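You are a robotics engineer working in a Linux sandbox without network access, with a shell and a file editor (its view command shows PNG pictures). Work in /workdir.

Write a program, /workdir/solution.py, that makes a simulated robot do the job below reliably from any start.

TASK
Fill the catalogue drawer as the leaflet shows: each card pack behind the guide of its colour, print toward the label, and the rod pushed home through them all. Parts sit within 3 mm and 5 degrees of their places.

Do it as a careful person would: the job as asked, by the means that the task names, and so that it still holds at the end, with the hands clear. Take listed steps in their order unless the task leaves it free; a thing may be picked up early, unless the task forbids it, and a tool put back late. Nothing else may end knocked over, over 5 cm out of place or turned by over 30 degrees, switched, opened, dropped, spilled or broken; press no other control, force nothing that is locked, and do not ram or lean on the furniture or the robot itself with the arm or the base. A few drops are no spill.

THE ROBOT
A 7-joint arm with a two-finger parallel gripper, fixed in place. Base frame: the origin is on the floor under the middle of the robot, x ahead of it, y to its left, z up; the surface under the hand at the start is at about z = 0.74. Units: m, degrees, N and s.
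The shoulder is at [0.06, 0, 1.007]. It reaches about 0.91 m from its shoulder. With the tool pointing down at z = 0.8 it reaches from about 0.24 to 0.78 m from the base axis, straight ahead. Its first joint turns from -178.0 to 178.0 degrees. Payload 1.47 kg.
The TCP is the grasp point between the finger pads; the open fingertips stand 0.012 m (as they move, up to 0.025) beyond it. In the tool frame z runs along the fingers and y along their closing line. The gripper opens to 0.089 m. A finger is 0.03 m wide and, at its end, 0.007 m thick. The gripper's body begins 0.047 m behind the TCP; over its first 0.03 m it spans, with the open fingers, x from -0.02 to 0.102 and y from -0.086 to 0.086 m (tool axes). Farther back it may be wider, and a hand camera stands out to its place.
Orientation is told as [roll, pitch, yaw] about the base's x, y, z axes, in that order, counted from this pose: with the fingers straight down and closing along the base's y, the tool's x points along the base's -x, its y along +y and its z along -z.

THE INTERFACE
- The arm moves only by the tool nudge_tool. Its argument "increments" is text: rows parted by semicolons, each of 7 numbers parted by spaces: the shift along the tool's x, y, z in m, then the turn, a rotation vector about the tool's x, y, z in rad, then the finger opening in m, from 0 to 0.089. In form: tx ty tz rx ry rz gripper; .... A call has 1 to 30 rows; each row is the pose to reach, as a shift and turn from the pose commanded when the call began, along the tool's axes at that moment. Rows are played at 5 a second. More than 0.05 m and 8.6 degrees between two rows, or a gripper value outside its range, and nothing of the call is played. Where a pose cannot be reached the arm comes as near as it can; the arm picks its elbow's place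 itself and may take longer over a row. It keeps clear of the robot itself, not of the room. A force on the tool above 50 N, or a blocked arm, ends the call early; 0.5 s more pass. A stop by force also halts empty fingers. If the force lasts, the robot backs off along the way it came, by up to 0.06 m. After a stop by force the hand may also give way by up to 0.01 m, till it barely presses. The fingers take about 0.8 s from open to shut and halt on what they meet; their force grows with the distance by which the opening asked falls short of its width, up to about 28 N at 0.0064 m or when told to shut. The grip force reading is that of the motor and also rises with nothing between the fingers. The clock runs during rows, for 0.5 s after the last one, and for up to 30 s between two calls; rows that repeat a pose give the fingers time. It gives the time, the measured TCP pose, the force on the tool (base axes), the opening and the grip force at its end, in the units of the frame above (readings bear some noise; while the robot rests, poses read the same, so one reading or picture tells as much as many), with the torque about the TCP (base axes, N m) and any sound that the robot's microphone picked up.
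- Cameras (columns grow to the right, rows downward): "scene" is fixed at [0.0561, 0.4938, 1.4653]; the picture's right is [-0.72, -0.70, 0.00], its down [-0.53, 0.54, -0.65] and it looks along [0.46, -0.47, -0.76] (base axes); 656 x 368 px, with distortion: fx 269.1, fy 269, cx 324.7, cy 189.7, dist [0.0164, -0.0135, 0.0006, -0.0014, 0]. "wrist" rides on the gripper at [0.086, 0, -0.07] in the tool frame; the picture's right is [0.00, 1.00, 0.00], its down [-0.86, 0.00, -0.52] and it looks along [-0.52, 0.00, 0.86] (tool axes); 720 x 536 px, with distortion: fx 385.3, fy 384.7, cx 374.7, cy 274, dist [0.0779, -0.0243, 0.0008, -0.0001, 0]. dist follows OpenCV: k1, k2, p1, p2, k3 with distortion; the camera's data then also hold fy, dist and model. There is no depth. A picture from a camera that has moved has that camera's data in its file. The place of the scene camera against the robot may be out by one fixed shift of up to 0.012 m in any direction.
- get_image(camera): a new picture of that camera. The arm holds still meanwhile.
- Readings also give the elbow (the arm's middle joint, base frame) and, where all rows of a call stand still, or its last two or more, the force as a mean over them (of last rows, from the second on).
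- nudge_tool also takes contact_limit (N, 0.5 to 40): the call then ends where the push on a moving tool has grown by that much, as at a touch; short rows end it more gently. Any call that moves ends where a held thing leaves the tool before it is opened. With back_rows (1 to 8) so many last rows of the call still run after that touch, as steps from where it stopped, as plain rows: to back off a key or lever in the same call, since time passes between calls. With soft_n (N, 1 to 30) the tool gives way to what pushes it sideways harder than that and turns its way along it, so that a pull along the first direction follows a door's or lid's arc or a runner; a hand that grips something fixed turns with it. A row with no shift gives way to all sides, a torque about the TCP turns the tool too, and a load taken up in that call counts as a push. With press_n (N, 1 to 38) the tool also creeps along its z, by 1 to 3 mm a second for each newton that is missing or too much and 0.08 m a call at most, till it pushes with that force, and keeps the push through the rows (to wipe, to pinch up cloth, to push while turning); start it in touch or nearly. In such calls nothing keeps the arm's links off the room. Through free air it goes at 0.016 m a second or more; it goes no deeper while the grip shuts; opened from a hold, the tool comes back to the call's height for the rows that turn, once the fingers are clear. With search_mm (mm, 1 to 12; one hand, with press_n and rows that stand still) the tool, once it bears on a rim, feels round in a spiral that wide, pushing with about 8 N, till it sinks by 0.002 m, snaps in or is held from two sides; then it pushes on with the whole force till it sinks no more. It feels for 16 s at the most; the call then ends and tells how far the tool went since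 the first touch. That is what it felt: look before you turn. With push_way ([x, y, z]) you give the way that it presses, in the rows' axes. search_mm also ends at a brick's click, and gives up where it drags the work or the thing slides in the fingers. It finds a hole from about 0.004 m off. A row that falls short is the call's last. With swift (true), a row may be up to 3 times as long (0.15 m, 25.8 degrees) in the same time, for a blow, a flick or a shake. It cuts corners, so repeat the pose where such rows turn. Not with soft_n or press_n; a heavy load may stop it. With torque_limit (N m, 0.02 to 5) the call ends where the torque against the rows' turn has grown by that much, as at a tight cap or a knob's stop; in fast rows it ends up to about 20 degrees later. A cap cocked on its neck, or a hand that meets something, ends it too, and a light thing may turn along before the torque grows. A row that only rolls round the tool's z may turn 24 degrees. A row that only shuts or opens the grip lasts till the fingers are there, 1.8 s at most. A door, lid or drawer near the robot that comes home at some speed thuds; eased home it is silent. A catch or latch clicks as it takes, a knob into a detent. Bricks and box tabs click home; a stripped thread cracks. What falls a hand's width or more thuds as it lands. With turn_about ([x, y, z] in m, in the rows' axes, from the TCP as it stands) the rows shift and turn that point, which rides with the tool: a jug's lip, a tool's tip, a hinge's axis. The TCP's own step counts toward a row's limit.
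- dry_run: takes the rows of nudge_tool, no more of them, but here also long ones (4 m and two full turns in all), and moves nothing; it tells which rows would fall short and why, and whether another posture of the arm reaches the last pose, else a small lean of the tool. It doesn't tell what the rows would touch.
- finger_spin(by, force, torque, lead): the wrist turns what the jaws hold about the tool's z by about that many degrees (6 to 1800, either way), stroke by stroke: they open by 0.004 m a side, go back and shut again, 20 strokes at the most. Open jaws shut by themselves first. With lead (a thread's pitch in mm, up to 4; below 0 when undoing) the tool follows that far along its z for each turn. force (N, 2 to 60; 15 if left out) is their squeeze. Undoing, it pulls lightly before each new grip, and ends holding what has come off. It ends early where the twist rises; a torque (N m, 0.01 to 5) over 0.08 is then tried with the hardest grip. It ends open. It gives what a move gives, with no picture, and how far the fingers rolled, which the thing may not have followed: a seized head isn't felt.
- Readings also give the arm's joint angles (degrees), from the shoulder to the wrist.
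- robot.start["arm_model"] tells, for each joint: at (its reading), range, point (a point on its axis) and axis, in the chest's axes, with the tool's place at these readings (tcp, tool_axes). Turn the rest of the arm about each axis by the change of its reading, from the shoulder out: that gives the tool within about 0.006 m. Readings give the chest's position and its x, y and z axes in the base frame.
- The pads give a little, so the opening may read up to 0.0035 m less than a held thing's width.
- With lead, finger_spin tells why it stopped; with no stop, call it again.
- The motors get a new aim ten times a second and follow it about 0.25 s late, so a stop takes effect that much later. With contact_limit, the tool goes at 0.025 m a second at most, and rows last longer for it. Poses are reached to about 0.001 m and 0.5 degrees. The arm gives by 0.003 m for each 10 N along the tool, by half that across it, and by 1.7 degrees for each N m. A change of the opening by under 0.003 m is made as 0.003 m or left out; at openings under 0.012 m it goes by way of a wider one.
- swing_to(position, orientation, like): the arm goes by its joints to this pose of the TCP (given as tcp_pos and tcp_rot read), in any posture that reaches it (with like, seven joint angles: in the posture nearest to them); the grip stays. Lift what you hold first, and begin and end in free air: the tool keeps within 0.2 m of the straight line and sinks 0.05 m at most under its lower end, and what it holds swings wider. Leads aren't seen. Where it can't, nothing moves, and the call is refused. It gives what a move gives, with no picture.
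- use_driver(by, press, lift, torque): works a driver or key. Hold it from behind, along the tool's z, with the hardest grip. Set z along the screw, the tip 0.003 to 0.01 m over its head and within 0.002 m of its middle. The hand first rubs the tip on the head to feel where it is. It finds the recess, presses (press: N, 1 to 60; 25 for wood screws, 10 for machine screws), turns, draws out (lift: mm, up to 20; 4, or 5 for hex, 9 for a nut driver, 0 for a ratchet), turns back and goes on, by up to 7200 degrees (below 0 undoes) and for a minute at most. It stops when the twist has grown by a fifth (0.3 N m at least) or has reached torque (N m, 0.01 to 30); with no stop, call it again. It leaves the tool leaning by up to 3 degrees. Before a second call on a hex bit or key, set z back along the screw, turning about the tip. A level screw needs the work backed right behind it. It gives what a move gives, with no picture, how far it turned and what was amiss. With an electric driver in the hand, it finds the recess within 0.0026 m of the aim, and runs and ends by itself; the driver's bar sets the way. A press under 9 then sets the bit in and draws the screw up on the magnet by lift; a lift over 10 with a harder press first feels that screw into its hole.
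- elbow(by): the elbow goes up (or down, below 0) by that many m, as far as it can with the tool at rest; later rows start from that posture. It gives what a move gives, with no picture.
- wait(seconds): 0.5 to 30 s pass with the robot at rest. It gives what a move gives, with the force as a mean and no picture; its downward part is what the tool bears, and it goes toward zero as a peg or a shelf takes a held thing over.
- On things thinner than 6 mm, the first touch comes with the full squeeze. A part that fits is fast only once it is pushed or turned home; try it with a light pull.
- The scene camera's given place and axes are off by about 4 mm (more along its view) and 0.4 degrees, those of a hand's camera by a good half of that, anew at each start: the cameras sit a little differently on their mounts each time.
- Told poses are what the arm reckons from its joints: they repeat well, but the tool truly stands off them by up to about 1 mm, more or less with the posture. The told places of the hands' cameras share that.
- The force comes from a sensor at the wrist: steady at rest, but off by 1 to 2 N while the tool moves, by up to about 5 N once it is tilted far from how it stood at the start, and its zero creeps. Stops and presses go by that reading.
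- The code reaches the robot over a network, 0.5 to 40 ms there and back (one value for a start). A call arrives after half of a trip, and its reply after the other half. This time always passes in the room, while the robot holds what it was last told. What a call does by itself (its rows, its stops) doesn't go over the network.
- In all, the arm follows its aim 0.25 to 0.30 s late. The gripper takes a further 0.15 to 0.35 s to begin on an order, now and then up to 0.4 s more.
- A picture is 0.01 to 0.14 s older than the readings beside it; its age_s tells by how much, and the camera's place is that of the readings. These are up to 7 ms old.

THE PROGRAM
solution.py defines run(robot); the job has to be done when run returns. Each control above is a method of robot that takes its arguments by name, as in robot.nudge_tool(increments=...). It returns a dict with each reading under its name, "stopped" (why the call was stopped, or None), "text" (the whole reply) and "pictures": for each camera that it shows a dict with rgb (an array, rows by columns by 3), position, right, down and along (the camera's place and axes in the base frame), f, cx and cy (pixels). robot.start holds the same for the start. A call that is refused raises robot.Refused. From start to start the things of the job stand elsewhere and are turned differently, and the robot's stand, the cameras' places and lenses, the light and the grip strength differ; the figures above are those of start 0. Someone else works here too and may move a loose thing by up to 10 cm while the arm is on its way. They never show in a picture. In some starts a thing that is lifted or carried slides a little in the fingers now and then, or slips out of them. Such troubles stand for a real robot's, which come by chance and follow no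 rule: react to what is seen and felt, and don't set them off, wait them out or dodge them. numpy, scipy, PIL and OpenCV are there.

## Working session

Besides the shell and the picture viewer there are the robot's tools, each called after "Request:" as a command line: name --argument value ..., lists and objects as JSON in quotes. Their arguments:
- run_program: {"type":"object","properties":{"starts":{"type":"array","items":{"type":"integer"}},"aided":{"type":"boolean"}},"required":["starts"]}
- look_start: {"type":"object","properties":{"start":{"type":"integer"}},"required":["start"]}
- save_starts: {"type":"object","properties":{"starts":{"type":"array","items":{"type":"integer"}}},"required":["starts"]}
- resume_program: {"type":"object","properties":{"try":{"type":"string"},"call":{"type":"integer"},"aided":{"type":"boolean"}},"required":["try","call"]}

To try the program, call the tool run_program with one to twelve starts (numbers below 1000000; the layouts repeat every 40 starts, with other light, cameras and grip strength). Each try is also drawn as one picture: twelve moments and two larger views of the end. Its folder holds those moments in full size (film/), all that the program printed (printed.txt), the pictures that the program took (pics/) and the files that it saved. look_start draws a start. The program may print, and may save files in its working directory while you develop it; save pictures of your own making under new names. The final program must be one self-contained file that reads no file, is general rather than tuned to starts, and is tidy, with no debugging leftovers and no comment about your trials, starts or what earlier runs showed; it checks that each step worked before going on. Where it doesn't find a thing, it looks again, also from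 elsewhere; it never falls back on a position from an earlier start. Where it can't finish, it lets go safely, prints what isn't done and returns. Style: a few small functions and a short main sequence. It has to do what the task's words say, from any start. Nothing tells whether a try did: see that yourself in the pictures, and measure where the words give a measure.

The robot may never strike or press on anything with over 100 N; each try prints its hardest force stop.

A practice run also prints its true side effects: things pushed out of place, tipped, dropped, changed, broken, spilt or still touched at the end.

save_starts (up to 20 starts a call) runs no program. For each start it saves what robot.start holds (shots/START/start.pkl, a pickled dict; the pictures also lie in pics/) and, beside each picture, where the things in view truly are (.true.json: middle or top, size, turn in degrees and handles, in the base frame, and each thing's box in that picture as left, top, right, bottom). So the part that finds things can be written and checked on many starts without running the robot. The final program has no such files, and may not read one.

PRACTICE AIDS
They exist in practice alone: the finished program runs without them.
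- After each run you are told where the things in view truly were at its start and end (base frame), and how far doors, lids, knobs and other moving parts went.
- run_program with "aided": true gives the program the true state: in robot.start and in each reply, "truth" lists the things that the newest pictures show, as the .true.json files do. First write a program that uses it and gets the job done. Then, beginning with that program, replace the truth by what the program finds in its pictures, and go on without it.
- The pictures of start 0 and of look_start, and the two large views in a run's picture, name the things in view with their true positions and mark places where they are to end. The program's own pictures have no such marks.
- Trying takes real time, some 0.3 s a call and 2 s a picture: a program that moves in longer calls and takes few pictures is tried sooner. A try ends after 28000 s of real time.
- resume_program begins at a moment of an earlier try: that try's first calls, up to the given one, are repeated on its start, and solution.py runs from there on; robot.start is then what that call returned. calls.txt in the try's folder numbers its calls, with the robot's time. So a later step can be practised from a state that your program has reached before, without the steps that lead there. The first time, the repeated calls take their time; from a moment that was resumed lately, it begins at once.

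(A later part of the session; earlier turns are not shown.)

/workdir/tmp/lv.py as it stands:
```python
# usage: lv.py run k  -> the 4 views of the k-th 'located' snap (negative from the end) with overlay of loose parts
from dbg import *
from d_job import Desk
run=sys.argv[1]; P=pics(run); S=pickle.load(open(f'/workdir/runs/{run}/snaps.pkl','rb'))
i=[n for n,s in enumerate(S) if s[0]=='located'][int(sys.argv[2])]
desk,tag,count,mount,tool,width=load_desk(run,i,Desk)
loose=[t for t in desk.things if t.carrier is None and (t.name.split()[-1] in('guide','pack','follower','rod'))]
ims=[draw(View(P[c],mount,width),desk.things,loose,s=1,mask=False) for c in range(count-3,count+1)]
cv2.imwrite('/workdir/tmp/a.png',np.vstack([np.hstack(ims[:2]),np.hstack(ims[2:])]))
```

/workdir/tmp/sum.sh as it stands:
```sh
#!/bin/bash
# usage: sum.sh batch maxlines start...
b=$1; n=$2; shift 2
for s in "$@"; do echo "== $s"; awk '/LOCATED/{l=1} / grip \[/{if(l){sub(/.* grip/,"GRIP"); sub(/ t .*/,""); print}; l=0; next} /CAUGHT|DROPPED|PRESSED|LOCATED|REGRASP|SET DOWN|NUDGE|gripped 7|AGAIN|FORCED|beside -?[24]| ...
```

Request:
run_program --starts '[240,241,242,243,244,245,246,247,248,249,250,251]'

```text
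start 240: the program ran to its end; ended at 693 s after 435 calls; force stops 0; side effects: none; picture: runs/044_start240/film.png
truly, at the start (base frame, m): catalogue drawer middle [0.497, -0.048, 0.787], turned -79.0 degrees; guide card middle [0.443, -0.403, 0.793], turned -83.0 degrees; card pack middle [0.532, 0.324, 0.783], turned -85.0 degrees; guide card middle [0.456, -0.51, 0.793], turned -83.0 degrees; card pack middle [0.33, 0.364, 0.783], turned -88.0 degrees; guide card middle [0.43, -0.295, 0.793], turned -83.0 degrees; card pack middle [0.337, 0.196, 0.783], turned -88.0 degrees; guide card middle [0.447, -0.438, 0.793], turned -83.0 degrees; card pack middle [0.537, 0.268, 0.783], turned -85.0 degrees; guide card middle [0.434, -0.331, 0.793], turned -83.0 degrees; card pack middle [0.334, 0.252, 0.783], turned -88.0 degrees; guide card middle [0.451, -0.474, 0.793], turned -83.0 degrees; card pack middle [0.527, 0.379, 0.783], turned -85.0 degrees; guide card middle [0.439, -0.367, 0.793], turned -83.0 degrees; card pack middle [0.332, 0.308, 0.783], turned -88.0 degrees; follower block middle [0.543, 0.212, 0.785], turned -85.0 degrees
truly, at the end (base frame, m): catalogue drawer middle [0.498, -0.048, 0.787], turned -79.0 degrees; guide card middle [0.516, -0.148, 0.801], turned -79.0 degrees; card pack middle [0.514, -0.13, 0.791], turned -79.0 degrees; guide card middle [0.511, -0.116, 0.801], turned -79.0 degrees; card pack middle [0.507, -0.101, 0.791], turned -79.0 degrees; guide card middle [0.504, -0.085, 0.801], turned -79.0 degrees; card pack middle [0.502, -0.069, 0.791], turned -79.0 degrees; guide card middle [0.499, -0.054, 0.801], turned -79.0 degrees; card pack middle [0.496, -0.036, 0.791], turned -79.0 degrees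; guide card middle [0.493, -0.022, 0.801], turned -79.0 degrees; card pack middle [0.489, -0.007, 0.791], turned -79.0 degrees; guide card middle [0.487, 0.01, 0.801], turned -79.0 degrees; card pack middle [0.484, 0.026, 0.791], turned -79.0 degrees; guide card middle [0.48, 0.04, 0.801], turned -79.0 degrees; card pack middle [0.478, 0.056, 0.791], turned -79.0 degrees; follower block middle [0.473, 0.076, 0.793], turned -79.0 degrees
The drawer is filled and the rod is home.

start 241: the program ran to its end; ended at 697 s after 438 calls; force stops 0; side effects: none; picture: runs/044_start241/film.png
truly, at the start (base frame, m): catalogue drawer middle [0.652, -0.034, 0.787], turned -88.0 degrees; guide card middle [0.546, -0.384, 0.793], turned -98.0 degrees; card pack middle [0.67, 0.307, 0.783], turned -92.0 degrees; guide card middle [0.531, -0.491, 0.793], turned -98.0 degrees; card pack middle [0.441, 0.343, 0.783], turned -92.0 degrees; guide card middle [0.561, -0.277, 0.793], turned -98.0 degrees; card pack middle [0.435, 0.176, 0.783], turned -92.0 degrees; guide card middle [0.541, -0.419, 0.793], turned -98.0 degrees; card pack middle [0.667, 0.251, 0.783], turned -92.0 degrees; guide card middle [0.556, -0.312, 0.793], turned -98.0 degrees; card pack middle [0.437, 0.232, 0.783], turned -92.0 degrees; guide card middle [0.536, -0.455, 0.793], turned -98.0 degrees; card pack middle [0.672, 0.363, 0.783], turned -92.0 degrees; guide card middle [0.551, -0.348, 0.793], turned -98.0 degrees; card pack middle [0.439, 0.288, 0.783], turned -92.0 degrees; follower block middle [0.665, 0.195, 0.785], turned -92.0 degrees
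truly, at the end (base frame, m): catalogue drawer middle [0.653, -0.034, 0.787], turned -86.0 degrees; guide card middle [0.66, -0.135, 0.801], turned -86.0 degrees; card pack middle [0.66, -0.119, 0.791], turned -86.0 degrees; guide card middle [0.658, -0.103, 0.801], turned -86.0 degrees; card pack middle [0.656, -0.087, 0.791], turned -86.0 degrees; guide card middle [0.656, -0.071, 0.801], turned -86.0 degrees; card pack middle [0.654, -0.055, 0.791], turned -87.0 degrees; guide card middle [0.653, -0.039, 0.801], turned -86.0 degrees; card pack middle [0.652, -0.025, 0.791], turned -86.0 degrees; guide card middle [0.651, -0.007, 0.801], turned -86.0 degrees; card pack middle [0.649, 0.008, 0.791], turned -86.0 degrees; guide card middle [0.648, 0.025, 0.801], turned -86.0 degrees; card pack middle [0.647, 0.041, 0.791], turned -86.0 degrees; guide card middle [0.646, 0.056, 0.801], turned -86.0 degrees; card pack middle [0.645, 0.071, 0.791], turned -86.0 degrees; follower block middle [0.644, 0.093, 0.793], turned -86.0 degrees
The drawer is filled and the rod is home.

start 242: the program ran to its end; ended at 849 s after 507 calls; force stops 0; side effects: none; picture: runs/044_start242/film.png
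truly, at the start (base frame, m): catalogue drawer middle [0.605, 0.014, 0.787], turned -105.0 degrees; guide card middle [0.553, -0.376, 0.793], turned -67.0 degrees; card pack middle [0.671, 0.374, 0.783], turned -105.0 degrees; guide card middle [0.595, -0.476, 0.793], turned -67.0 degrees; card pack middle [0.43, 0.447, 0.783], turned -83.0 degrees; guide card middle [0.511, -0.277, 0.793], turned -67.0 degrees; card pack middle [0.449, 0.28, 0.783], turned -83.0 degrees; guide card middle [0.567, -0.41, 0.793], turned -67.0 degrees; card pack middle [0.656, 0.32, 0.783], turned -105.0 degrees; guide card middle [0.525, -0.31, 0.793], turned -67.0 degrees; card pack middle [0.443, 0.335, 0.783], turned -83.0 degrees; guide card middle [0.581, -0.443, 0.793], turned -67.0 degrees; card pack middle [0.686, 0.428, 0.783], turned -105.0 degrees; guide card middle [0.539, -0.343, 0.793], turned -67.0 degrees; card pack middle [0.437, 0.391, 0.783], turned -83.0 degrees; follower block middle [0.642, 0.266, 0.785], turned -105.0 degrees
truly, at the end (base frame, m): catalogue drawer middle [0.605, 0.015, 0.787], turned -123.0 degrees; guide card middle [0.55, -0.07, 0.801], turned -123.0 degrees; card pack middle [0.559, -0.057, 0.791], turned -124.0 degrees; guide card middle [0.568, -0.044, 0.801], turned -123.0 degrees; card pack middle [0.575, -0.029, 0.791], turned -123.0 degrees; guide card middle [0.585, -0.017, 0.801], turned -123.0 degrees; card pack middle [0.594, -0.002, 0.791], turned -123.0 degrees; guide card middle [0.603, 0.01, 0.801], turned -123.0 degrees; card pack middle [0.612, 0.024, 0.791], turned -124.0 degrees; guide card middle [0.62, 0.037, 0.801], turned -123.0 degrees; card pack middle [0.628, 0.05, 0.791], turned -123.0 degrees; guide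 card middle [0.637, 0.064, 0.801], turned -123.0 degrees; card pack middle [0.646, 0.076, 0.791], turned -123.0 degrees; guide card middle [0.655, 0.09, 0.801], turned -123.0 degrees; card pack middle [0.663, 0.102, 0.791], turned -124.0 degrees; follower block middle [0.674, 0.12, 0.793], turned -123.0 degrees
The drawer is filled and the rod is home.

start 243: the program ran to its end; ended at 784 s after 478 calls; force stops 0; side effects: none; picture: runs/044_start243/film.png
truly, at the start (base frame, m): catalogue drawer middle [0.63, -0.039, 0.787], turned -75.0 degrees; guide card middle [0.561, -0.371, 0.793], turned -118.0 degrees; card pack middle [0.678, 0.31, 0.783], turned -108.0 degrees; guide card middle [0.511, -0.467, 0.793], turned -118.0 degrees; card pack middle [0.421, 0.357, 0.783], turned -90.0 degrees; guide card middle [0.612, -0.276, 0.793], turned -118.0 degrees; card pack middle [0.421, 0.189, 0.783], turned -90.0 degrees; guide card middle [0.544, -0.403, 0.793], turned -118.0 degrees; card pack middle [0.661, 0.257, 0.783], turned -108.0 degrees; guide card middle [0.595, -0.308, 0.793], turned -118.0 degrees; card pack middle [0.421, 0.245, 0.783], turned -90.0 degrees; guide card middle [0.528, -0.435, 0.793], turned -118.0 degrees; card pack middle [0.695, 0.363, 0.783], turned -108.0 degrees; guide card middle [0.578, -0.34, 0.793], turned -118.0 degrees; card pack middle [0.421, 0.301, 0.783], turned -90.0 degrees; follower block middle [0.643, 0.204, 0.785], turned -108.0 degrees
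truly, at the end (base frame, m): catalogue drawer middle [0.632, -0.039, 0.787], turned -70.0 degrees; guide card middle [0.667, -0.134, 0.801], turned -70.0 degrees; card pack middle [0.662, -0.119, 0.791], turned -70.0 degrees; guide card middle [0.656, -0.104, 0.801], turned -70.0 degrees; card pack middle [0.649, -0.088, 0.791], turned -70.0 degrees; guide card middle [0.645, -0.074, 0.801], turned -70.0 degrees; card pack middle [0.638, -0.059, 0.791], turned -69.0 degrees; guide card middle [0.634, -0.044, 0.801], turned -70.0 degrees; card pack middle [0.627, -0.027, 0.791], turned -70.0 degrees; guide card middle [0.622, -0.014, 0.801], turned -70.0 degrees; card pack middle [0.616, 0.001, 0.791], turned -70.0 degrees; guide card middle [0.612, 0.016, 0.801], turned -70.0 degrees; card pack middle [0.605, 0.031, 0.791], turned -70.0 degrees; guide card middle [0.6, 0.046, 0.801], turned -70.0 degrees; card pack middle [0.595, 0.06, 0.791], turned -70.0 degrees; follower block middle [0.587, 0.08, 0.793], turned -70.0 degrees
The drawer is filled and the rod is home.

start 244: the program ran to its end; ended at 1090 s after 634 calls; force stops 0; side effects: none; picture: runs/044_start244/film.png
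truly, at the start (base frame, m): catalogue drawer middle [0.57, -0.052, 0.787], turned -102.0 degrees; guide card middle [0.449, -0.413, 0.793], turned -99.0 degrees; card pack middle [0.618, 0.29, 0.783], turned -84.0 degrees; guide card middle [0.433, -0.52, 0.793], turned -99.0 degrees; card pack middle [0.375, 0.346, 0.783], turned -85.0 degrees; guide card middle [0.466, -0.306, 0.793], turned -99.0 degrees; card pack middle [0.389, 0.179, 0.783], turned -85.0 degrees; guide card middle [0.444, -0.449, 0.793], turned -99.0 degrees; card pack middle [0.625, 0.235, 0.783], turned -84.0 degrees; guide card middle [0.46, -0.342, 0.793], turned -99.0 degrees; card pack middle [0.384, 0.235, 0.783], turned -85.0 degrees; guide card middle [0.438, -0.484, 0.793], turned -99.0 degrees; card pack middle [0.612, 0.346, 0.783], turned -84.0 degrees; guide card middle [0.455, -0.378, 0.793], turned -99.0 degrees; card pack middle [0.379, 0.29, 0.783], turned -85.0 degrees; follower block middle [0.631, 0.179, 0.785], turned -84.0 degrees
truly, at the end (base frame, m): catalogue drawer middle [0.57, -0.052, 0.787], turned -90.0 degrees; guide card middle [0.57, -0.154, 0.801], turned -90.0 degrees; card pack middle [0.571, -0.14, 0.791], turned -90.0 degrees; guide card middle [0.57, -0.122, 0.801], turned -90.0 degrees; card pack middle [0.57, -0.106, 0.791], turned -90.0 degrees; guide card middle [0.571, -0.09, 0.801], turned -90.0 degrees; card pack middle [0.571, -0.074, 0.791], turned -90.0 degrees; guide card middle [0.57, -0.058, 0.801], turned -90.0 degrees; card pack middle [0.571, -0.042, 0.791], turned -91.0 degrees; guide card middle [0.571, -0.026, 0.801], turned -90.0 degrees; card pack middle [0.569, -0.01, 0.791], turned -90.0 degrees; guide card middle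 [0.57, 0.006, 0.801], turned -90.0 degrees; card pack middle [0.57, 0.022, 0.791], turned -90.0 degrees; guide card middle [0.57, 0.038, 0.801], turned -90.0 degrees; card pack middle [0.57, 0.053, 0.791], turned -90.0 degrees; follower block middle [0.571, 0.075, 0.793], turned -90.0 degrees
The drawer is filled and the rod is home.

start 245: the program ran to its end; ended at 672 s after 426 calls; force stops 0; side effects: none; picture: runs/044_start245/film.png
truly, at the start (base frame, m): catalogue drawer middle [0.687, -0.081, 0.787], turned -95.0 degrees; guide card middle [0.525, -0.402, 0.793], turned -82.0 degrees; card pack middle [0.683, 0.245, 0.783], turned -90.0 degrees; guide card middle [0.54, -0.509, 0.793], turned -82.0 degrees; card pack middle [0.492, 0.317, 0.783], turned -85.0 degrees; guide card middle [0.51, -0.295, 0.793], turned -82.0 degrees; card pack middle [0.506, 0.149, 0.783], turned -85.0 degrees; guide card middle [0.53, -0.438, 0.793], turned -82.0 degrees; card pack middle [0.683, 0.189, 0.783], turned -90.0 degrees; guide card middle [0.515, -0.331, 0.793], turned -82.0 degrees; card pack middle [0.502, 0.205, 0.783], turned -85.0 degrees; guide card middle [0.535, -0.473, 0.793], turned -82.0 degrees; card pack middle [0.683, 0.301, 0.783], turned -90.0 degrees; guide card middle [0.52, -0.366, 0.793], turned -82.0 degrees; card pack middle [0.497, 0.261, 0.783], turned -85.0 degrees; follower block middle [0.684, 0.133, 0.785], turned -90.0 degrees
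truly, at the end (base frame, m): catalogue drawer middle [0.688, -0.081, 0.787], turned -95.0 degrees; guide card middle [0.679, -0.183, 0.801], turned -95.0 degrees; card pack middle [0.681, -0.164, 0.791], turned -95.0 degrees; guide card middle [0.682, -0.15, 0.801], turned -95.0 degrees; card pack middle [0.682, -0.136, 0.791], turned -95.0 degrees; guide card middle [0.685, -0.119, 0.801], turned -95.0 degrees; card pack middle [0.685, -0.102, 0.791], turned -96.0 degrees; guide card middle [0.688, -0.087, 0.801], turned -95.0 degrees; card pack middle [0.69, -0.07, 0.791], turned -95.0 degrees; guide card middle [0.691, -0.055, 0.801], turned -95.0 degrees; card pack middle [0.691, -0.039, 0.791], turned -95.0 degrees; guide card middle [0.693, -0.023, 0.801], turned -95.0 degrees; card pack middle [0.694, -0.007, 0.791], turned -95.0 degrees; guide card middle [0.695, 0.009, 0.801], turned -95.0 degrees; card pack middle [0.696, 0.024, 0.791], turned -94.0 degrees; follower block middle [0.699, 0.045, 0.793], turned -95.0 degrees
The drawer is filled and the rod is home.

start 246: the program ran to its end; ended at 719 s after 452 calls; force stops 0; side effects: none; picture: runs/044_start246/film.png
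truly, at the start (base frame, m): catalogue drawer middle [0.45, 0.027, 0.787], turned -95.0 degrees; guide card middle [0.424, -0.317, 0.793], turned -72.0 degrees; card pack middle [0.577, 0.379, 0.783], turned -112.0 degrees; guide card middle [0.457, -0.42, 0.793], turned -72.0 degrees; card pack middle [0.282, 0.448, 0.783], turned -85.0 degrees; guide card middle [0.391, -0.214, 0.793], turned -72.0 degrees; card pack middle [0.297, 0.28, 0.783], turned -85.0 degrees; guide card middle [0.435, -0.352, 0.793], turned -72.0 degrees; card pack middle [0.555, 0.327, 0.783], turned -112.0 degrees; guide card middle [0.402, -0.249, 0.793], turned -72.0 degrees; card pack middle [0.292, 0.336, 0.783], turned -85.0 degrees; guide card middle [0.446, -0.386, 0.793], turned -72.0 degrees; card pack middle [0.598, 0.43, 0.783], turned -112.0 degrees; guide card middle [0.413, -0.283, 0.793], turned -72.0 degrees; card pack middle [0.287, 0.392, 0.783], turned -85.0 degrees; follower block middle [0.534, 0.275, 0.785], turned -112.0 degrees
truly, at the end (base frame, m): catalogue drawer middle [0.45, 0.027, 0.787], turned -75.0 degrees; guide card middle [0.476, -0.071, 0.801], turned -75.0 degrees; card pack middle [0.473, -0.056, 0.791], turned -75.0 degrees; guide card middle [0.468, -0.04, 0.801], turned -75.0 degrees; card pack middle [0.463, -0.025, 0.791], turned -76.0 degrees; guide card middle [0.46, -0.01, 0.801], turned -75.0 degrees; card pack middle [0.456, 0.006, 0.791], turned -75.0 degrees; guide card middle [0.452, 0.022, 0.801], turned -75.0 degrees; card pack middle [0.448, 0.036, 0.791], turned -75.0 degrees; guide card middle [0.443, 0.053, 0.801], turned -75.0 degrees; card pack middle [0.438, 0.067, 0.791], turned -74.0 degrees; guide card middle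 [0.434, 0.084, 0.801], turned -75.0 degrees; card pack middle [0.432, 0.098, 0.791], turned -75.0 degrees; guide card middle [0.426, 0.114, 0.801], turned -75.0 degrees; card pack middle [0.423, 0.129, 0.791], turned -75.0 degrees; follower block middle [0.416, 0.149, 0.793], turned -75.0 degrees
The drawer is filled and the rod is home.

start 247: the program ran to its end; ended at 2107 s after 792 calls; force stops 0; side effects: none; picture: runs/044_start247/film.png
truly, at the start (base frame, m): catalogue drawer middle [0.71, 0.016, 0.787], turned -108.0 degrees; guide card middle [0.548, -0.348, 0.793], turned -112.0 degrees; card pack middle [0.668, 0.388, 0.783], turned -99.0 degrees; guide card middle [0.508, -0.449, 0.793], turned -112.0 degrees; card pack middle [0.478, 0.444, 0.783], turned -92.0 degrees; guide card middle [0.588, -0.248, 0.793], turned -112.0 degrees; card pack middle [0.472, 0.276, 0.783], turned -92.0 degrees; guide card middle [0.534, -0.382, 0.793], turned -112.0 degrees; card pack middle [0.659, 0.333, 0.783], turned -99.0 degrees; guide card middle [0.574, -0.281, 0.793], turned -112.0 degrees; card pack middle [0.474, 0.332, 0.783], turned -92.0 degrees; guide card middle [0.521, -0.415, 0.793], turned -112.0 degrees; card pack middle [0.677, 0.444, 0.783], turned -99.0 degrees; guide card middle [0.561, -0.315, 0.793], turned -112.0 degrees; card pack middle [0.476, 0.388, 0.783], turned -92.0 degrees; follower block middle [0.65, 0.278, 0.785], turned -99.0 degrees
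truly, at the end (base frame, m): catalogue drawer middle [0.713, 0.016, 0.787], turned -95.0 degrees; guide card middle [0.547, -0.349, 0.793], turned -112.0 degrees; card pack middle [0.668, 0.388, 0.783], turned -99.0 degrees; guide card middle [0.708, -0.054, 0.803], turned -95.0 degrees; card pack middle [0.709, -0.037, 0.793], turned -95.0 degrees; guide card middle [0.71, -0.022, 0.803], turned -95.0 degrees; card pack middle [0.712, -0.006, 0.793], turned -95.0 degrees; guide card middle [0.713, 0.01, 0.803], turned -95.0 degrees; card pack middle [0.715, 0.026, 0.793], turned -95.0 degrees; guide card middle [0.716, 0.042, 0.803], turned -95.0 degrees; card pack middle [0.716, 0.06, 0.793], turned -95.0 degrees; guide card middle [0.719, 0.074, 0.801], turned -95.0 degrees; card pack middle [0.72, 0.09, 0.791], turned -95.0 degrees; guide card middle [0.704, -0.011, 0.755], turned 94.0 degrees; card pack middle [0.722, 0.121, 0.791], turned -95.0 degrees; follower block middle [0.724, 0.142, 0.793], turned -95.0 degrees
Stopped, as the white guide has fallen and was not found again. Not in place: white guide, red guide, red pack, rod

start 248: the program ran to its end; ended at 884 s after 525 calls; force stops 0; side effects: none; picture: runs/044_start248/film.png
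truly, at the start (base frame, m): catalogue drawer middle [0.557, 0.019, 0.787], turned -109.0 degrees; guide card middle [0.395, -0.37, 0.793], turned -81.0 degrees; card pack middle [0.548, 0.369, 0.783], turned -84.0 degrees; guide card middle [0.411, -0.477, 0.793], turned -81.0 degrees; card pack middle [0.334, 0.441, 0.783], turned -85.0 degrees; guide card middle [0.378, -0.263, 0.793], turned -81.0 degrees; card pack middle [0.349, 0.273, 0.783], turned -85.0 degrees; guide card middle [0.4, -0.406, 0.793], turned -81.0 degrees; card pack middle [0.554, 0.313, 0.783], turned -84.0 degrees; guide card middle [0.383, -0.299, 0.793], turned -81.0 degrees; card pack middle [0.344, 0.329, 0.783], turned -85.0 degrees; guide card middle [0.406, -0.441, 0.793], turned -81.0 degrees; card pack middle [0.542, 0.424, 0.783], turned -84.0 degrees; guide card middle [0.389, -0.334, 0.793], turned -81.0 degrees; card pack middle [0.339, 0.385, 0.783], turned -85.0 degrees; follower block middle [0.56, 0.257, 0.785], turned -84.0 degrees
truly, at the end (base frame, m): catalogue drawer middle [0.558, 0.018, 0.787], turned -97.0 degrees; guide card middle [0.545, -0.083, 0.801], turned -97.0 degrees; card pack middle [0.547, -0.067, 0.791], turned -97.0 degrees; guide card middle [0.55, -0.052, 0.801], turned -97.0 degrees; card pack middle [0.55, -0.036, 0.791], turned -97.0 degrees; guide card middle [0.553, -0.02, 0.801], turned -97.0 degrees; card pack middle [0.555, -0.004, 0.791], turned -97.0 degrees; guide card middle [0.557, 0.012, 0.801], turned -97.0 degrees; card pack middle [0.56, 0.028, 0.791], turned -97.0 degrees; guide card middle [0.561, 0.044, 0.801], turned -97.0 degrees; card pack middle [0.562, 0.059, 0.791], turned -97.0 degrees; guide card middle [0.565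, 0.076, 0.801], turned -97.0 degrees; card pack middle [0.566, 0.09, 0.791], turned -98.0 degrees; guide card middle [0.569, 0.107, 0.801], turned -97.0 degrees; card pack middle [0.571, 0.122, 0.791], turned -97.0 degrees; follower block middle [0.573, 0.143, 0.793], turned -97.0 degrees
The drawer is filled and the rod is home.

start 249: the program ran to its end; ended at 764 s after 481 calls; force stops 0; side effects: none; picture: runs/044_start249/film.png
truly, at the start (base frame, m): catalogue drawer middle [0.601, 0.037, 0.787], turned -114.0 degrees; guide card middle [0.408, -0.344, 0.793], turned -107.0 degrees; card pack middle [0.584, 0.369, 0.783], turned -77.0 degrees; guide card middle [0.377, -0.448, 0.793], turned -107.0 degrees; card pack middle [0.379, 0.416, 0.783], turned -81.0 degrees; guide card middle [0.439, -0.241, 0.793], turned -107.0 degrees; card pack middle [0.405, 0.251, 0.783], turned -81.0 degrees; guide card middle [0.398, -0.379, 0.793], turned -107.0 degrees; card pack middle [0.597, 0.315, 0.783], turned -77.0 degrees; guide card middle [0.429, -0.275, 0.793], turned -107.0 degrees; card pack middle [0.396, 0.306, 0.783], turned -81.0 degrees; guide card middle [0.388, -0.413, 0.793], turned -107.0 degrees; card pack middle [0.572, 0.424, 0.783], turned -77.0 degrees; guide card middle [0.419, -0.31, 0.793], turned -107.0 degrees; card pack middle [0.388, 0.361, 0.783], turned -81.0 degrees; follower block middle [0.609, 0.26, 0.785], turned -77.0 degrees
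truly, at the end (base frame, m): catalogue drawer middle [0.602, 0.035, 0.787], turned -102.0 degrees; guide card middle [0.58, -0.065, 0.801], turned -102.0 degrees; card pack middle [0.584, -0.049, 0.791], turned -102.0 degrees; guide card middle [0.587, -0.034, 0.801], turned -102.0 degrees; card pack middle [0.59, -0.018, 0.791], turned -103.0 degrees; guide card middle [0.594, -0.003, 0.801], turned -102.0 degrees; card pack middle [0.597, 0.015, 0.791], turned -101.0 degrees; guide card middle [0.601, 0.029, 0.801], turned -102.0 degrees; card pack middle [0.605, 0.045, 0.791], turned -102.0 degrees; guide card middle [0.608, 0.061, 0.801], turned -102.0 degrees; card pack middle [0.611, 0.075, 0.791], turned -102.0 degrees; guide card middle [0.614, 0.092, 0.801], turned -102.0 degrees; card pack middle [0.618, 0.107, 0.791], turned -103.0 degrees; guide card middle [0.622, 0.122, 0.801], turned -102.0 degrees; card pack middle [0.624, 0.138, 0.791], turned -103.0 degrees; follower block middle [0.63, 0.158, 0.793], turned -103.0 degrees
The drawer is filled and the rod is home.

start 250: the program ran to its end; ended at 727 s after 462 calls; force stops 0; side effects: none; picture: runs/044_start250/film.png
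truly, at the start (base frame, m): catalogue drawer middle [0.589, 0.051, 0.787], turned -77.0 degrees; guide card middle [0.417, -0.278, 0.793], turned -77.0 degrees; card pack middle [0.663, 0.376, 0.783], turned -98.0 degrees; guide card middle [0.441, -0.383, 0.793], turned -77.0 degrees; card pack middle [0.396, 0.424, 0.783], turned -91.0 degrees; guide card middle [0.392, -0.173, 0.793], turned -77.0 degrees; card pack middle [0.394, 0.256, 0.783], turned -91.0 degrees; guide card middle [0.425, -0.313, 0.793], turned -77.0 degrees; card pack middle [0.656, 0.321, 0.783], turned -98.0 degrees; guide card middle [0.4, -0.208, 0.793], turned -77.0 degrees; card pack middle [0.395, 0.312, 0.783], turned -91.0 degrees; guide card middle [0.433, -0.348, 0.793], turned -77.0 degrees; card pack middle [0.671, 0.432, 0.783], turned -98.0 degrees; guide card middle [0.408, -0.243, 0.793], turned -77.0 degrees; card pack middle [0.396, 0.368, 0.783], turned -91.0 degrees; follower block middle [0.648, 0.265, 0.785], turned -98.0 degrees
truly, at the end (base frame, m): catalogue drawer middle [0.589, 0.051, 0.787], turned -77.0 degrees; guide card middle [0.612, -0.048, 0.801], turned -77.0 degrees; card pack middle [0.609, -0.032, 0.791], turned -77.0 degrees; guide card middle [0.605, -0.017, 0.801], turned -77.0 degrees; card pack middle [0.6, -0.002, 0.791], turned -77.0 degrees; guide card middle [0.597, 0.014, 0.801], turned -77.0 degrees; card pack middle [0.593, 0.031, 0.791], turned -77.0 degrees; guide card middle [0.59, 0.046, 0.801], turned -77.0 degrees; card pack middle [0.586, 0.064, 0.791], turned -77.0 degrees; guide card middle [0.583, 0.077, 0.801], turned -77.0 degrees; card pack middle [0.578, 0.093, 0.791], turned -76.0 degrees; guide card middle [0.576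, 0.108, 0.801], turned -77.0 degrees; card pack middle [0.572, 0.124, 0.791], turned -77.0 degrees; guide card middle [0.568, 0.139, 0.801], turned -77.0 degrees; card pack middle [0.564, 0.154, 0.791], turned -76.0 degrees; follower block middle [0.56, 0.174, 0.793], turned -77.0 degrees
The drawer is filled and the rod is home.

start 251: the program ran to its end; ended at 1265 s after 709 calls; force stops 0; side effects: none; picture: runs/044_start251/film.png
truly, at the start (base frame, m): catalogue drawer middle [0.566, -0.162, 0.787], turned -88.0 degrees; guide card middle [0.535, -0.518, 0.793], turned -71.0 degrees; card pack middle [0.623, 0.201, 0.783], turned -78.0 degrees; guide card middle [0.571, -0.62, 0.793], turned -71.0 degrees; card pack middle [0.381, 0.255, 0.783], turned -87.0 degrees; guide card middle [0.499, -0.416, 0.793], turned -71.0 degrees; card pack middle [0.391, 0.088, 0.783], turned -87.0 degrees; guide card middle [0.547, -0.552, 0.793], turned -71.0 degrees; card pack middle [0.635, 0.146, 0.783], turned -78.0 degrees; guide card middle [0.511, -0.45, 0.793], turned -71.0 degrees; card pack middle [0.387, 0.144, 0.783], turned -87.0 degrees; guide card middle [0.559, -0.586, 0.793], turned -71.0 degrees; card pack middle [0.612, 0.255, 0.783], turned -78.0 degrees; guide card middle [0.523, -0.484, 0.793], turned -71.0 degrees; card pack middle [0.384, 0.2, 0.783], turned -87.0 degrees; follower block middle [0.646, 0.091, 0.785], turned -78.0 degrees
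truly, at the end (base frame, m): catalogue drawer middle [0.567, -0.163, 0.787], turned -77.0 degrees; guide card middle [0.589, -0.263, 0.801], turned -77.0 degrees; card pack middle [0.586, -0.245, 0.791], turned -77.0 degrees; guide card middle [0.582, -0.232, 0.801], turned -77.0 degrees; card pack middle [0.578, -0.216, 0.791], turned -77.0 degrees; guide card middle [0.576, -0.2, 0.801], turned -77.0 degrees; card pack middle [0.571, -0.182, 0.791], turned -78.0 degrees; guide card middle [0.568, -0.168, 0.801], turned -77.0 degrees; card pack middle [0.564, -0.15, 0.791], turned -77.0 degrees; guide card middle [0.561, -0.137, 0.801], turned -77.0 degrees; card pack middle [0.556, -0.122, 0.791], turned -77.0 degrees; guide card middle [0.554, -0.106, 0.801], turned -77.0 degrees; card pack middle [0.549, -0.089, 0.791], turned -78.0 degrees; guide card middle [0.547, -0.076, 0.801], turned -77.0 degrees; card pack middle [0.543, -0.059, 0.791], turned -77.0 degrees; follower block middle [0.539, -0.041, 0.793], turned -77.0 degrees
The drawer is filled and the rod is home.
```

```bash
cd /workdir; tmp/sum.sh 044 14 240 241 242 243 244 245 246 247 248 249 250 251 | grep -v "^$\|^FORCED" | sed 's/FAILED a part slipped out of the fingers//' | cut -c1-300; cd tmp; python lv.py 044_start247 0
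```

```text
== 240
 |  corner True 0.45 1
== 241
== 242
CAUGHT orange guide 40 | down 24 | LOC 0.79 0.28 [575 -75 786] [28 14 -121] | GRIP [0. 50 39] [180 15 90]
CAUGHT blue guide 75 | down 34 | LOC 0.75 0.29 [587 -81 790] [32 15 -121] | GRIP [0. 50 39] [180 0. 90]
== 243
CAUGHT yellow guide 26 | down 22 | LOC 0.88 0.22 [689 -118 785] [28 12 -71] | GRIP [0. 44 48] [180 0. 90] |  corner True 0.45 0.7
== 244
CAUGHT yellow guide 40 | down 23 | LOC 0.83 0.21 [592 -143 785] [27 13 -86] | GRIP [0. 50 39] [180 20 90]
CAUGHT yellow guide 70 | down  | LOC 0.81 0.22 [602 -144 788] [30 15 -88] | GRIP [0. 50 39] [180 10 90]
CAUGHT yellow guide 58 | down  | LOC 0.82 0.22 [605 -146 789] [31 14 -89] | GRIP [0. 50 39] [180 0. 90]
CAUGHT green pack 49 | down 0.5 | LOC 0.92 0.48 [578 -169 833] [0.1 -0 -90] | GRIP [0. -44 56] [180 0. 90] |  corner True 0.45 2
CAUGHT red guide 50 | down 16 | LOC 0.78 0.1 [590 -145 784] [26 12 -88] | GRIP [0. 44 48] [180 0. 90]
== 245
AGAIN guide stand 0.69 [-0 0.3] -0
== 246
== 247
DROPPED stopped in row 14: [701 60 950] 152
 | LOC 0.81 0.69 [681 19 792] [-125 -68 -6] | REGRASP 75 [167 -12 -37] [-90 -12 180] | GRIP [-13 28 37] [-90 -0 60] |  gripped 76 21 [0.0, -0, 0.4]
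FAILED the arm could not get there | LOC 0.85 0.68 [686 -21 787] [-97 -64 -3] | REGRASP 75 [176 -20 -9] [-90 -12 180] | GRIP [2 5 37] [-90 0. 45] |  gripped 76 20 [0.4, 0.4, 0.7]
DROPPED stopped in row 4: [690 19 837] 323
 | LOC 0.82 0.68 [679 -21 788] [-94 -62 -5] | REGRASP 75 [178 -17 -8] [-90 -12 180] | GRIP [2 5 37] [-90 0. 45] |  gripped 76 20 [-0, 0.1, 0.3] | down  | LOC 0.99 0.62 [749 -16 755] [78 -89 -85]
NUDGE white guide [712 -12 756] [5 44 0.] [180 0. -1] | LOC 1 0.61 [749 -16 754] [5 -89 -11]
WAIT white guide | GRIP [0. 0. 48] [180 0. 90] | LOC 1 0.61 [749 -16 755] [18 -89 -25]
NUDGE white guide [712 -11 756] [26 36 0.] [180 0. -1] | LOC 1 0.61 [749 -16 755] [62 -89 -68]
WAIT white guide
AGAIN guide stand 0.81 [1 0.3] 0.1 | GRIP [0. 0. 39] [180 0. 90]
DROPPED stopped in row 4: [527 -399 950] 750
 | LOC 0.85 0.1 [522 -416 747] [0.1 -0 -111] | GRIP [0. 0. 39] [180 0. 90] | LOC 1 0.59 [749 -16 755] [-16 -89 9]
NUDGE white guide [712 -11 756] [36 -26 0.] [180 -12 -46] | LOC 1 0.6 [749 -16 755] [-12 -89 5]
== 248
CAUGHT white guide 49 | down 22 | LOC 0.77 0.3 [570 -77 786] [28 12 -95] | GRIP [0. 50 39] [180 15 90]
CAUGHT green guide 62 | down 20 | LOC 0.78 0.14 [579 -78 789] [31 15 -95] | GRIP [0. 50 39] [180 10 90]
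== 249
CAUGHT white pack 123 | down -0 | LOC 0.95 0.6 [576 -80 833] [0.1 0.1 -102] | GRIP [0. 0. 48] [180 0. 90] |  corner True -05 0.3 |  corner True -05 0.9
== 250
 |  beside -2
CAUGHT blue pack 123 | down 19 | LOC 0.91 0.69 [618 -61 833] [0. 0. -76] | GRIP [0. 44 48] [180 0. 90] |  corner True 0.45 -0
== 251
AGAIN guide stand 0.78 [0.3 -3] 1
AGAIN guide stand 0.77 [0.3 -4] 1
CAUGHT white guide 75 | down 35 | LOC 0.81 0.22 [624 -245 792] [33 15 -75] | GRIP [0. 44 39] [180 0. 90]
CAUGHT white guide 74 | down 24 | LOC 0.81 0.24 [616 -244 790] [31 16 -74] | GRIP [0. 50 39] [180 0. 90] |  corner True 0.45 2
CAUGHT purple guide 51 | down 22 | LOC 0.78 0.2 [607 -249 788] [28 13 -78] | GRIP [0. 50 39] [180 10 90] |  corner True 0.45 2
PRESSED purple guide [50 10 50] | LOC 0.69 0.19 [535 -111 785] [-24 -1 -77] | GRIP [0. 0. 39] [180 0. 90]
AGAIN guide stand 0.72 [0.9 0.2] -0
AGAIN guide stand 0.7 [-0 -0] 0.1 |  corner True 0.45 -1
CAUGHT red guide 40 | down 16 | LOC 0.69 0.13 [612 -247 790] [27 12 -75] | GRIP [0. 38 48] [180 0. 90]
PRESSED red guide [-3 -2 -3] | LOC 0.7 0.11 [566 -263 785] [-28 -20 -67] | GRIP [0. -50 48] [180 0. 90] |  corner True 0.45 0.5
```

View /workdir/tmp/a.png

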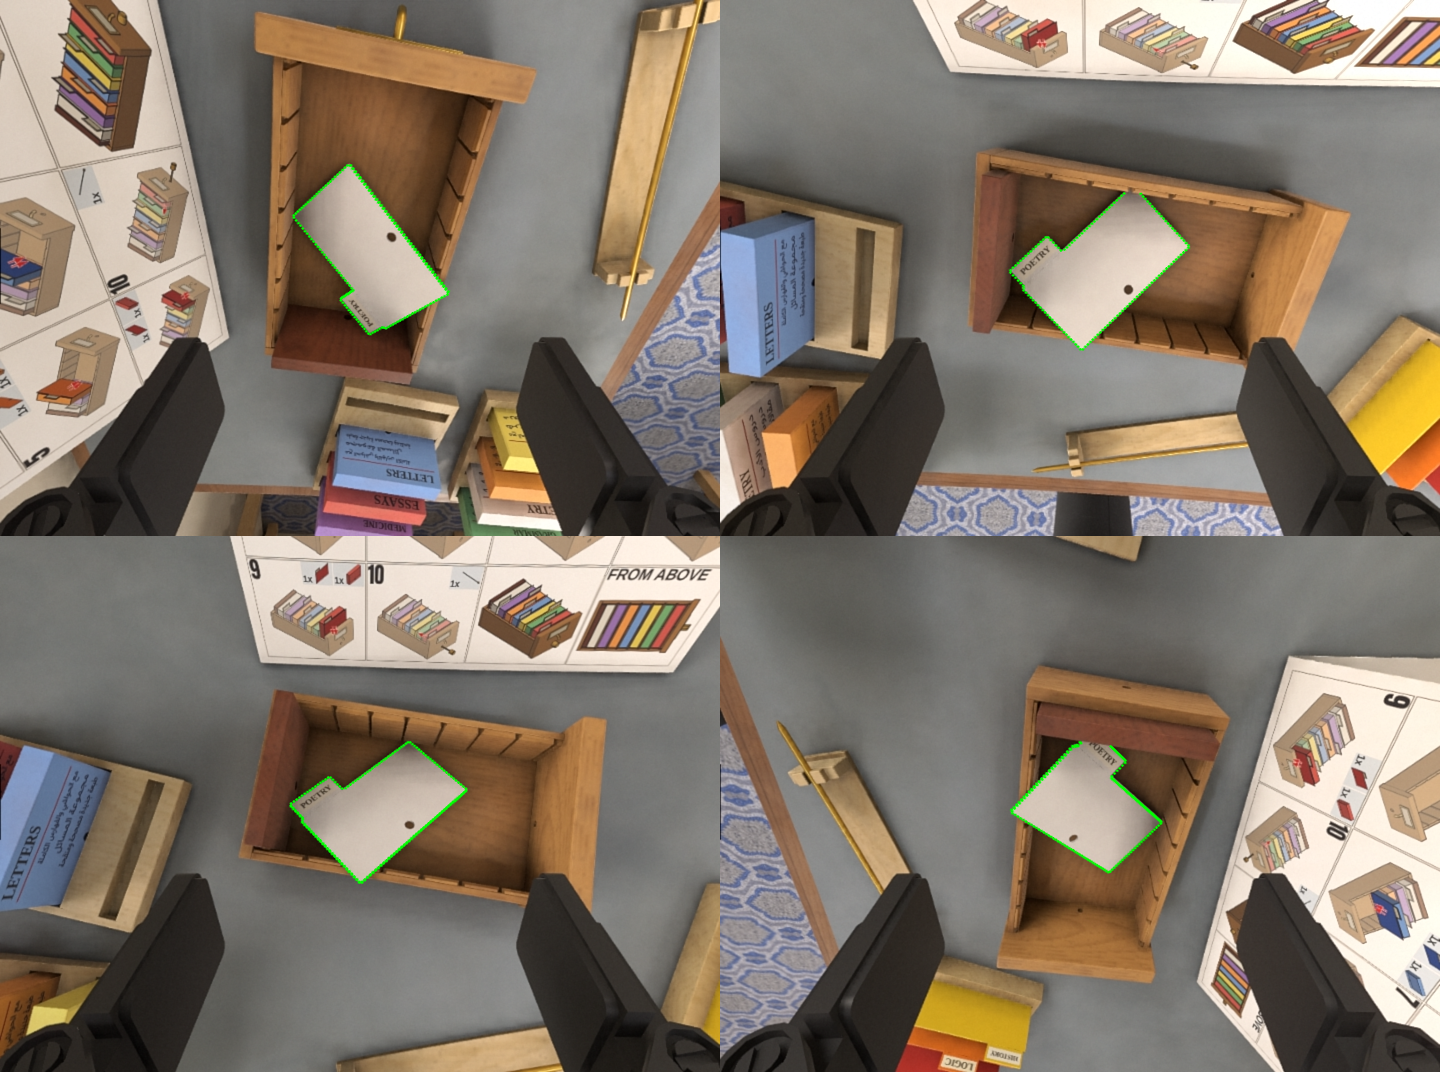

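```bash
cd /workdir; awk '/DROPPED/{p=1} p' runs/044_start247/log.txt | cut -c1-150 | sed 's/  */ /g' | head -36; echo; awk '/CAUGHT purple guide/{p=1} p' runs/044_start251/log.txt | cut -c1-130 | sed 's/  */ /g' | sed -n 3,20p; echo; awk '/CAUGHT red guide/{p=1} p' runs/044_start251/log.txt | cut -c1-130 | sed 's/  */ /g' | sed -n 3,18p
```

```text
DROPPED stopped in row 14: [701.5 60.7 950.8] 152.4 chest axes: [[
FAILED a part slipped out of the fingers
LOCATED white guide 0.81 0.69 [681.8 19.9 792.2] [-125.9 -68.8 -6.5]
 drawer 0.88 [0.1 0.1] -0.1
REGRASP 75 [167.5 -12.3 -37.8] [-90. -12. 180.]
white guide grip [-13.2 28.9 37.5] [-90. -0. 60.] t 188.3
 gripped 76.0 21.5 [0.0, -0.3, 0.4]
 stop [-12.1 -83. -4.4] [0.1, 0.1, -0.1]
 swing False [5.3, 57.1, -2.9, 23.5, -6.3, 103.9, 10.9] [ 10. 47.5 0. 52.6 -46.2 93.8 -72.9]
 stop [-11.9 -82.6 -4.2] [0.0, 0.1, 0.4]
FAILED the arm could not get there
 stop row 15: the force on th [ 1. 0.5 -34.6] [-0.4, -0.2, 1.1]
LOCATED white guide 0.85 0.68 [686.6 -21.1 787.8] [-97.2 -64.9 -3.9]
 drawer 0.86 [0.1 0.2] -0.0
REGRASP 75 [176.8 -20. -9.3] [-90. -12. 180.]
white guide grip [ 2.2 5.4 37.5] [-90. 0. 45.] t 282.4
 gripped 76.0 20.5 [0.4, 0.4, 0.7]
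DROPPED stopped in row 4: [690.9 19.1 837.3] 323.5 chest axes: [[
FAILED a part slipped out of the fingers
 swing True [7.1, 38.2, -24.2, 58.5, 15.0, 85.9, 75.0] [-6.5 39.1 0. 54.5 -0. 86.5 82.1]
LOCATED white guide 0.82 0.68 [679.3 -21.2 788.7] [-94.2 -62.9 -5.3]
 drawer 0.87 [-0. 0.4] -0.0
REGRASP 75 [178. -17.9 -8.4] [-90. -12. 180.]
white guide grip [ 2.2 5.4 37.5] [-90. 0. 45.] t 361.0
 gripped 76.0 20.4 [-0.2, 0.1, 0.3]
 stop [ 9.3 -29.4 -0.1] [-0.3, 0.0, -0.2]
 swing False [3.2, 54.6, -6.2, 28.2, -8.1, 105.8, -55.5] [ 5.4 45. 0. 50.5 -32.4 90.8 -78.5]
 stop row 28: the force on th [ -0.3 -0.4 -10. ] [-0.1, 0.2, 0.6]
SET DOWN white guide [0.3 0.4 6. ] [-0.1, 0.2, 0.6]
 stop [ -13.9 -128.5 5.6] [-0.3, -0.4, -0.1]
 swing False [7.7, 61.1, -1.3, 20.8, -29.2, 108.0, -74.9] [-15.4 46.7 0. 41.5 -0. 91.7 81.5]
LOCATED white guide 0.99 0.62 [749.4 -16.5 755. ] [ 78.4 -89.8 -85.1]
 drawer 0.86 [-0. -0.4] -0.0
NUDGE white guide [712.2 -12.1 756. ] [ 5.2 44.7 0. ] [180. 0. -1.3]
 stop row 12: the force on th [ -0. -0.2 -11.7] [-0.7, -0.3, 0.6]
 nudged [ 0.6 -1.5 -8.5] [-0.7, -2.8, 4.6] chest axes: [[1.0, 0.0, 0.0001], [0.0, 1.0, 0.0001], [-0.0001, -0.0001, 1.0]]

SET DOWN purple guide [ 0.1 0.8 22.8] [-0.9, -0.7, -0.6]
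LOCATED purple guide 0.78 0.2 [ 607.7 -249.3 788. ] [ 28.1 13.7 -78.1]
purple guide grip [ 0. 50. 39.] [180. 10. 90.] t 515.4
 gripped 2.0 24.1 [-0.1, -0.7, -0.4]
 drawer 0.72 [ 0.4 -0.5] 0.2
 hand True [ 0.6 -0. 0. ] [-0. 0. -0.]
 stop row 2: the force on the [ 6. 0.6 -0.3] [-0.3, 0.1, 0.9]
 corner True 0 -2.1
 stop row 7: the force on the [-4.4 -1.1 -6.5] [-0.1, 0.0, 0.5]
 stop row 7: the force on the [2. 1.3 0.2] [-0.7, 0.0, 1.0]
 corner True 0.45 2.0
 down [ 0.1 4.3 19.8] [-0.1 -0.1 0.1] [1.9, 0.6, 5.6]
 drawer 0.65 [-0.7 0.2] -0.1
 placed 0.3 [ 0.2 -0. 0.1] [-0. 0.1 0.4]
 stop row 7: the force on the [ -0.6 -0.1 -53.1] [0.2, -0.4, 1.5]
 stop row 15: the force on th [ -0.5 0.3 -13.5] [-0.1, -0.2, 1.3]
 stop row 6: the force on the [ 1. 0.1 -53.1] [-0.4, -0.2, 1.1]
PRESSED purple guide [50.1 10.5 50.1]

SET DOWN red guide [-0.1 -0.6 16.7] [0.2, -1.0, 0.1]
LOCATED red guide 0.69 0.13 [ 612.9 -247.7 790.2] [ 27.3 12.4 -75.1]
red guide grip [ 0. 38. 48.] [180. 0. 90.] t 1041.7
 gripped 2.0 24.0 [0.1, -0.9, -0.4]
 drawer 0.75 [ 0.5 -0.4] -0.1
 hand True [ 0.9 -0. -0. ] [ 0. 0. -0.1]
 stop row 4: the force on the [ 4.4 1. -1.7] [0.3, -0.5, 1.9]
 corner True 0 -1.1
 down [-0.4 2.4 37. ] [ 0.3 -0.1 0.1] [3.0, 0.9, 5.5]
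 drawer 0.64 [-0.5 0.2] 0.1
 placed 0.38 [ 0.1 0.5 -0.3] [-0.1 0.1 -0. ]
PRESSED red guide [-3. -2.3 -3. ]
 swing True [-11.3, 28.2, -33.1, 76.3, 15.4, 79.5, 70.3] [-34.9 27.2 0. 73.3 0. 79.6 79.1]
LOCATED red guide 0.7 0.11 [ 566.4 -263.9 785.7] [-28.5 -20.2 -67.2]
red guide grip [ 0. -50. 48.] [180. 0. 90.] t 1124.8
 gripped 2.0 24.4 [-0.4, -0.9, 2.9]
```

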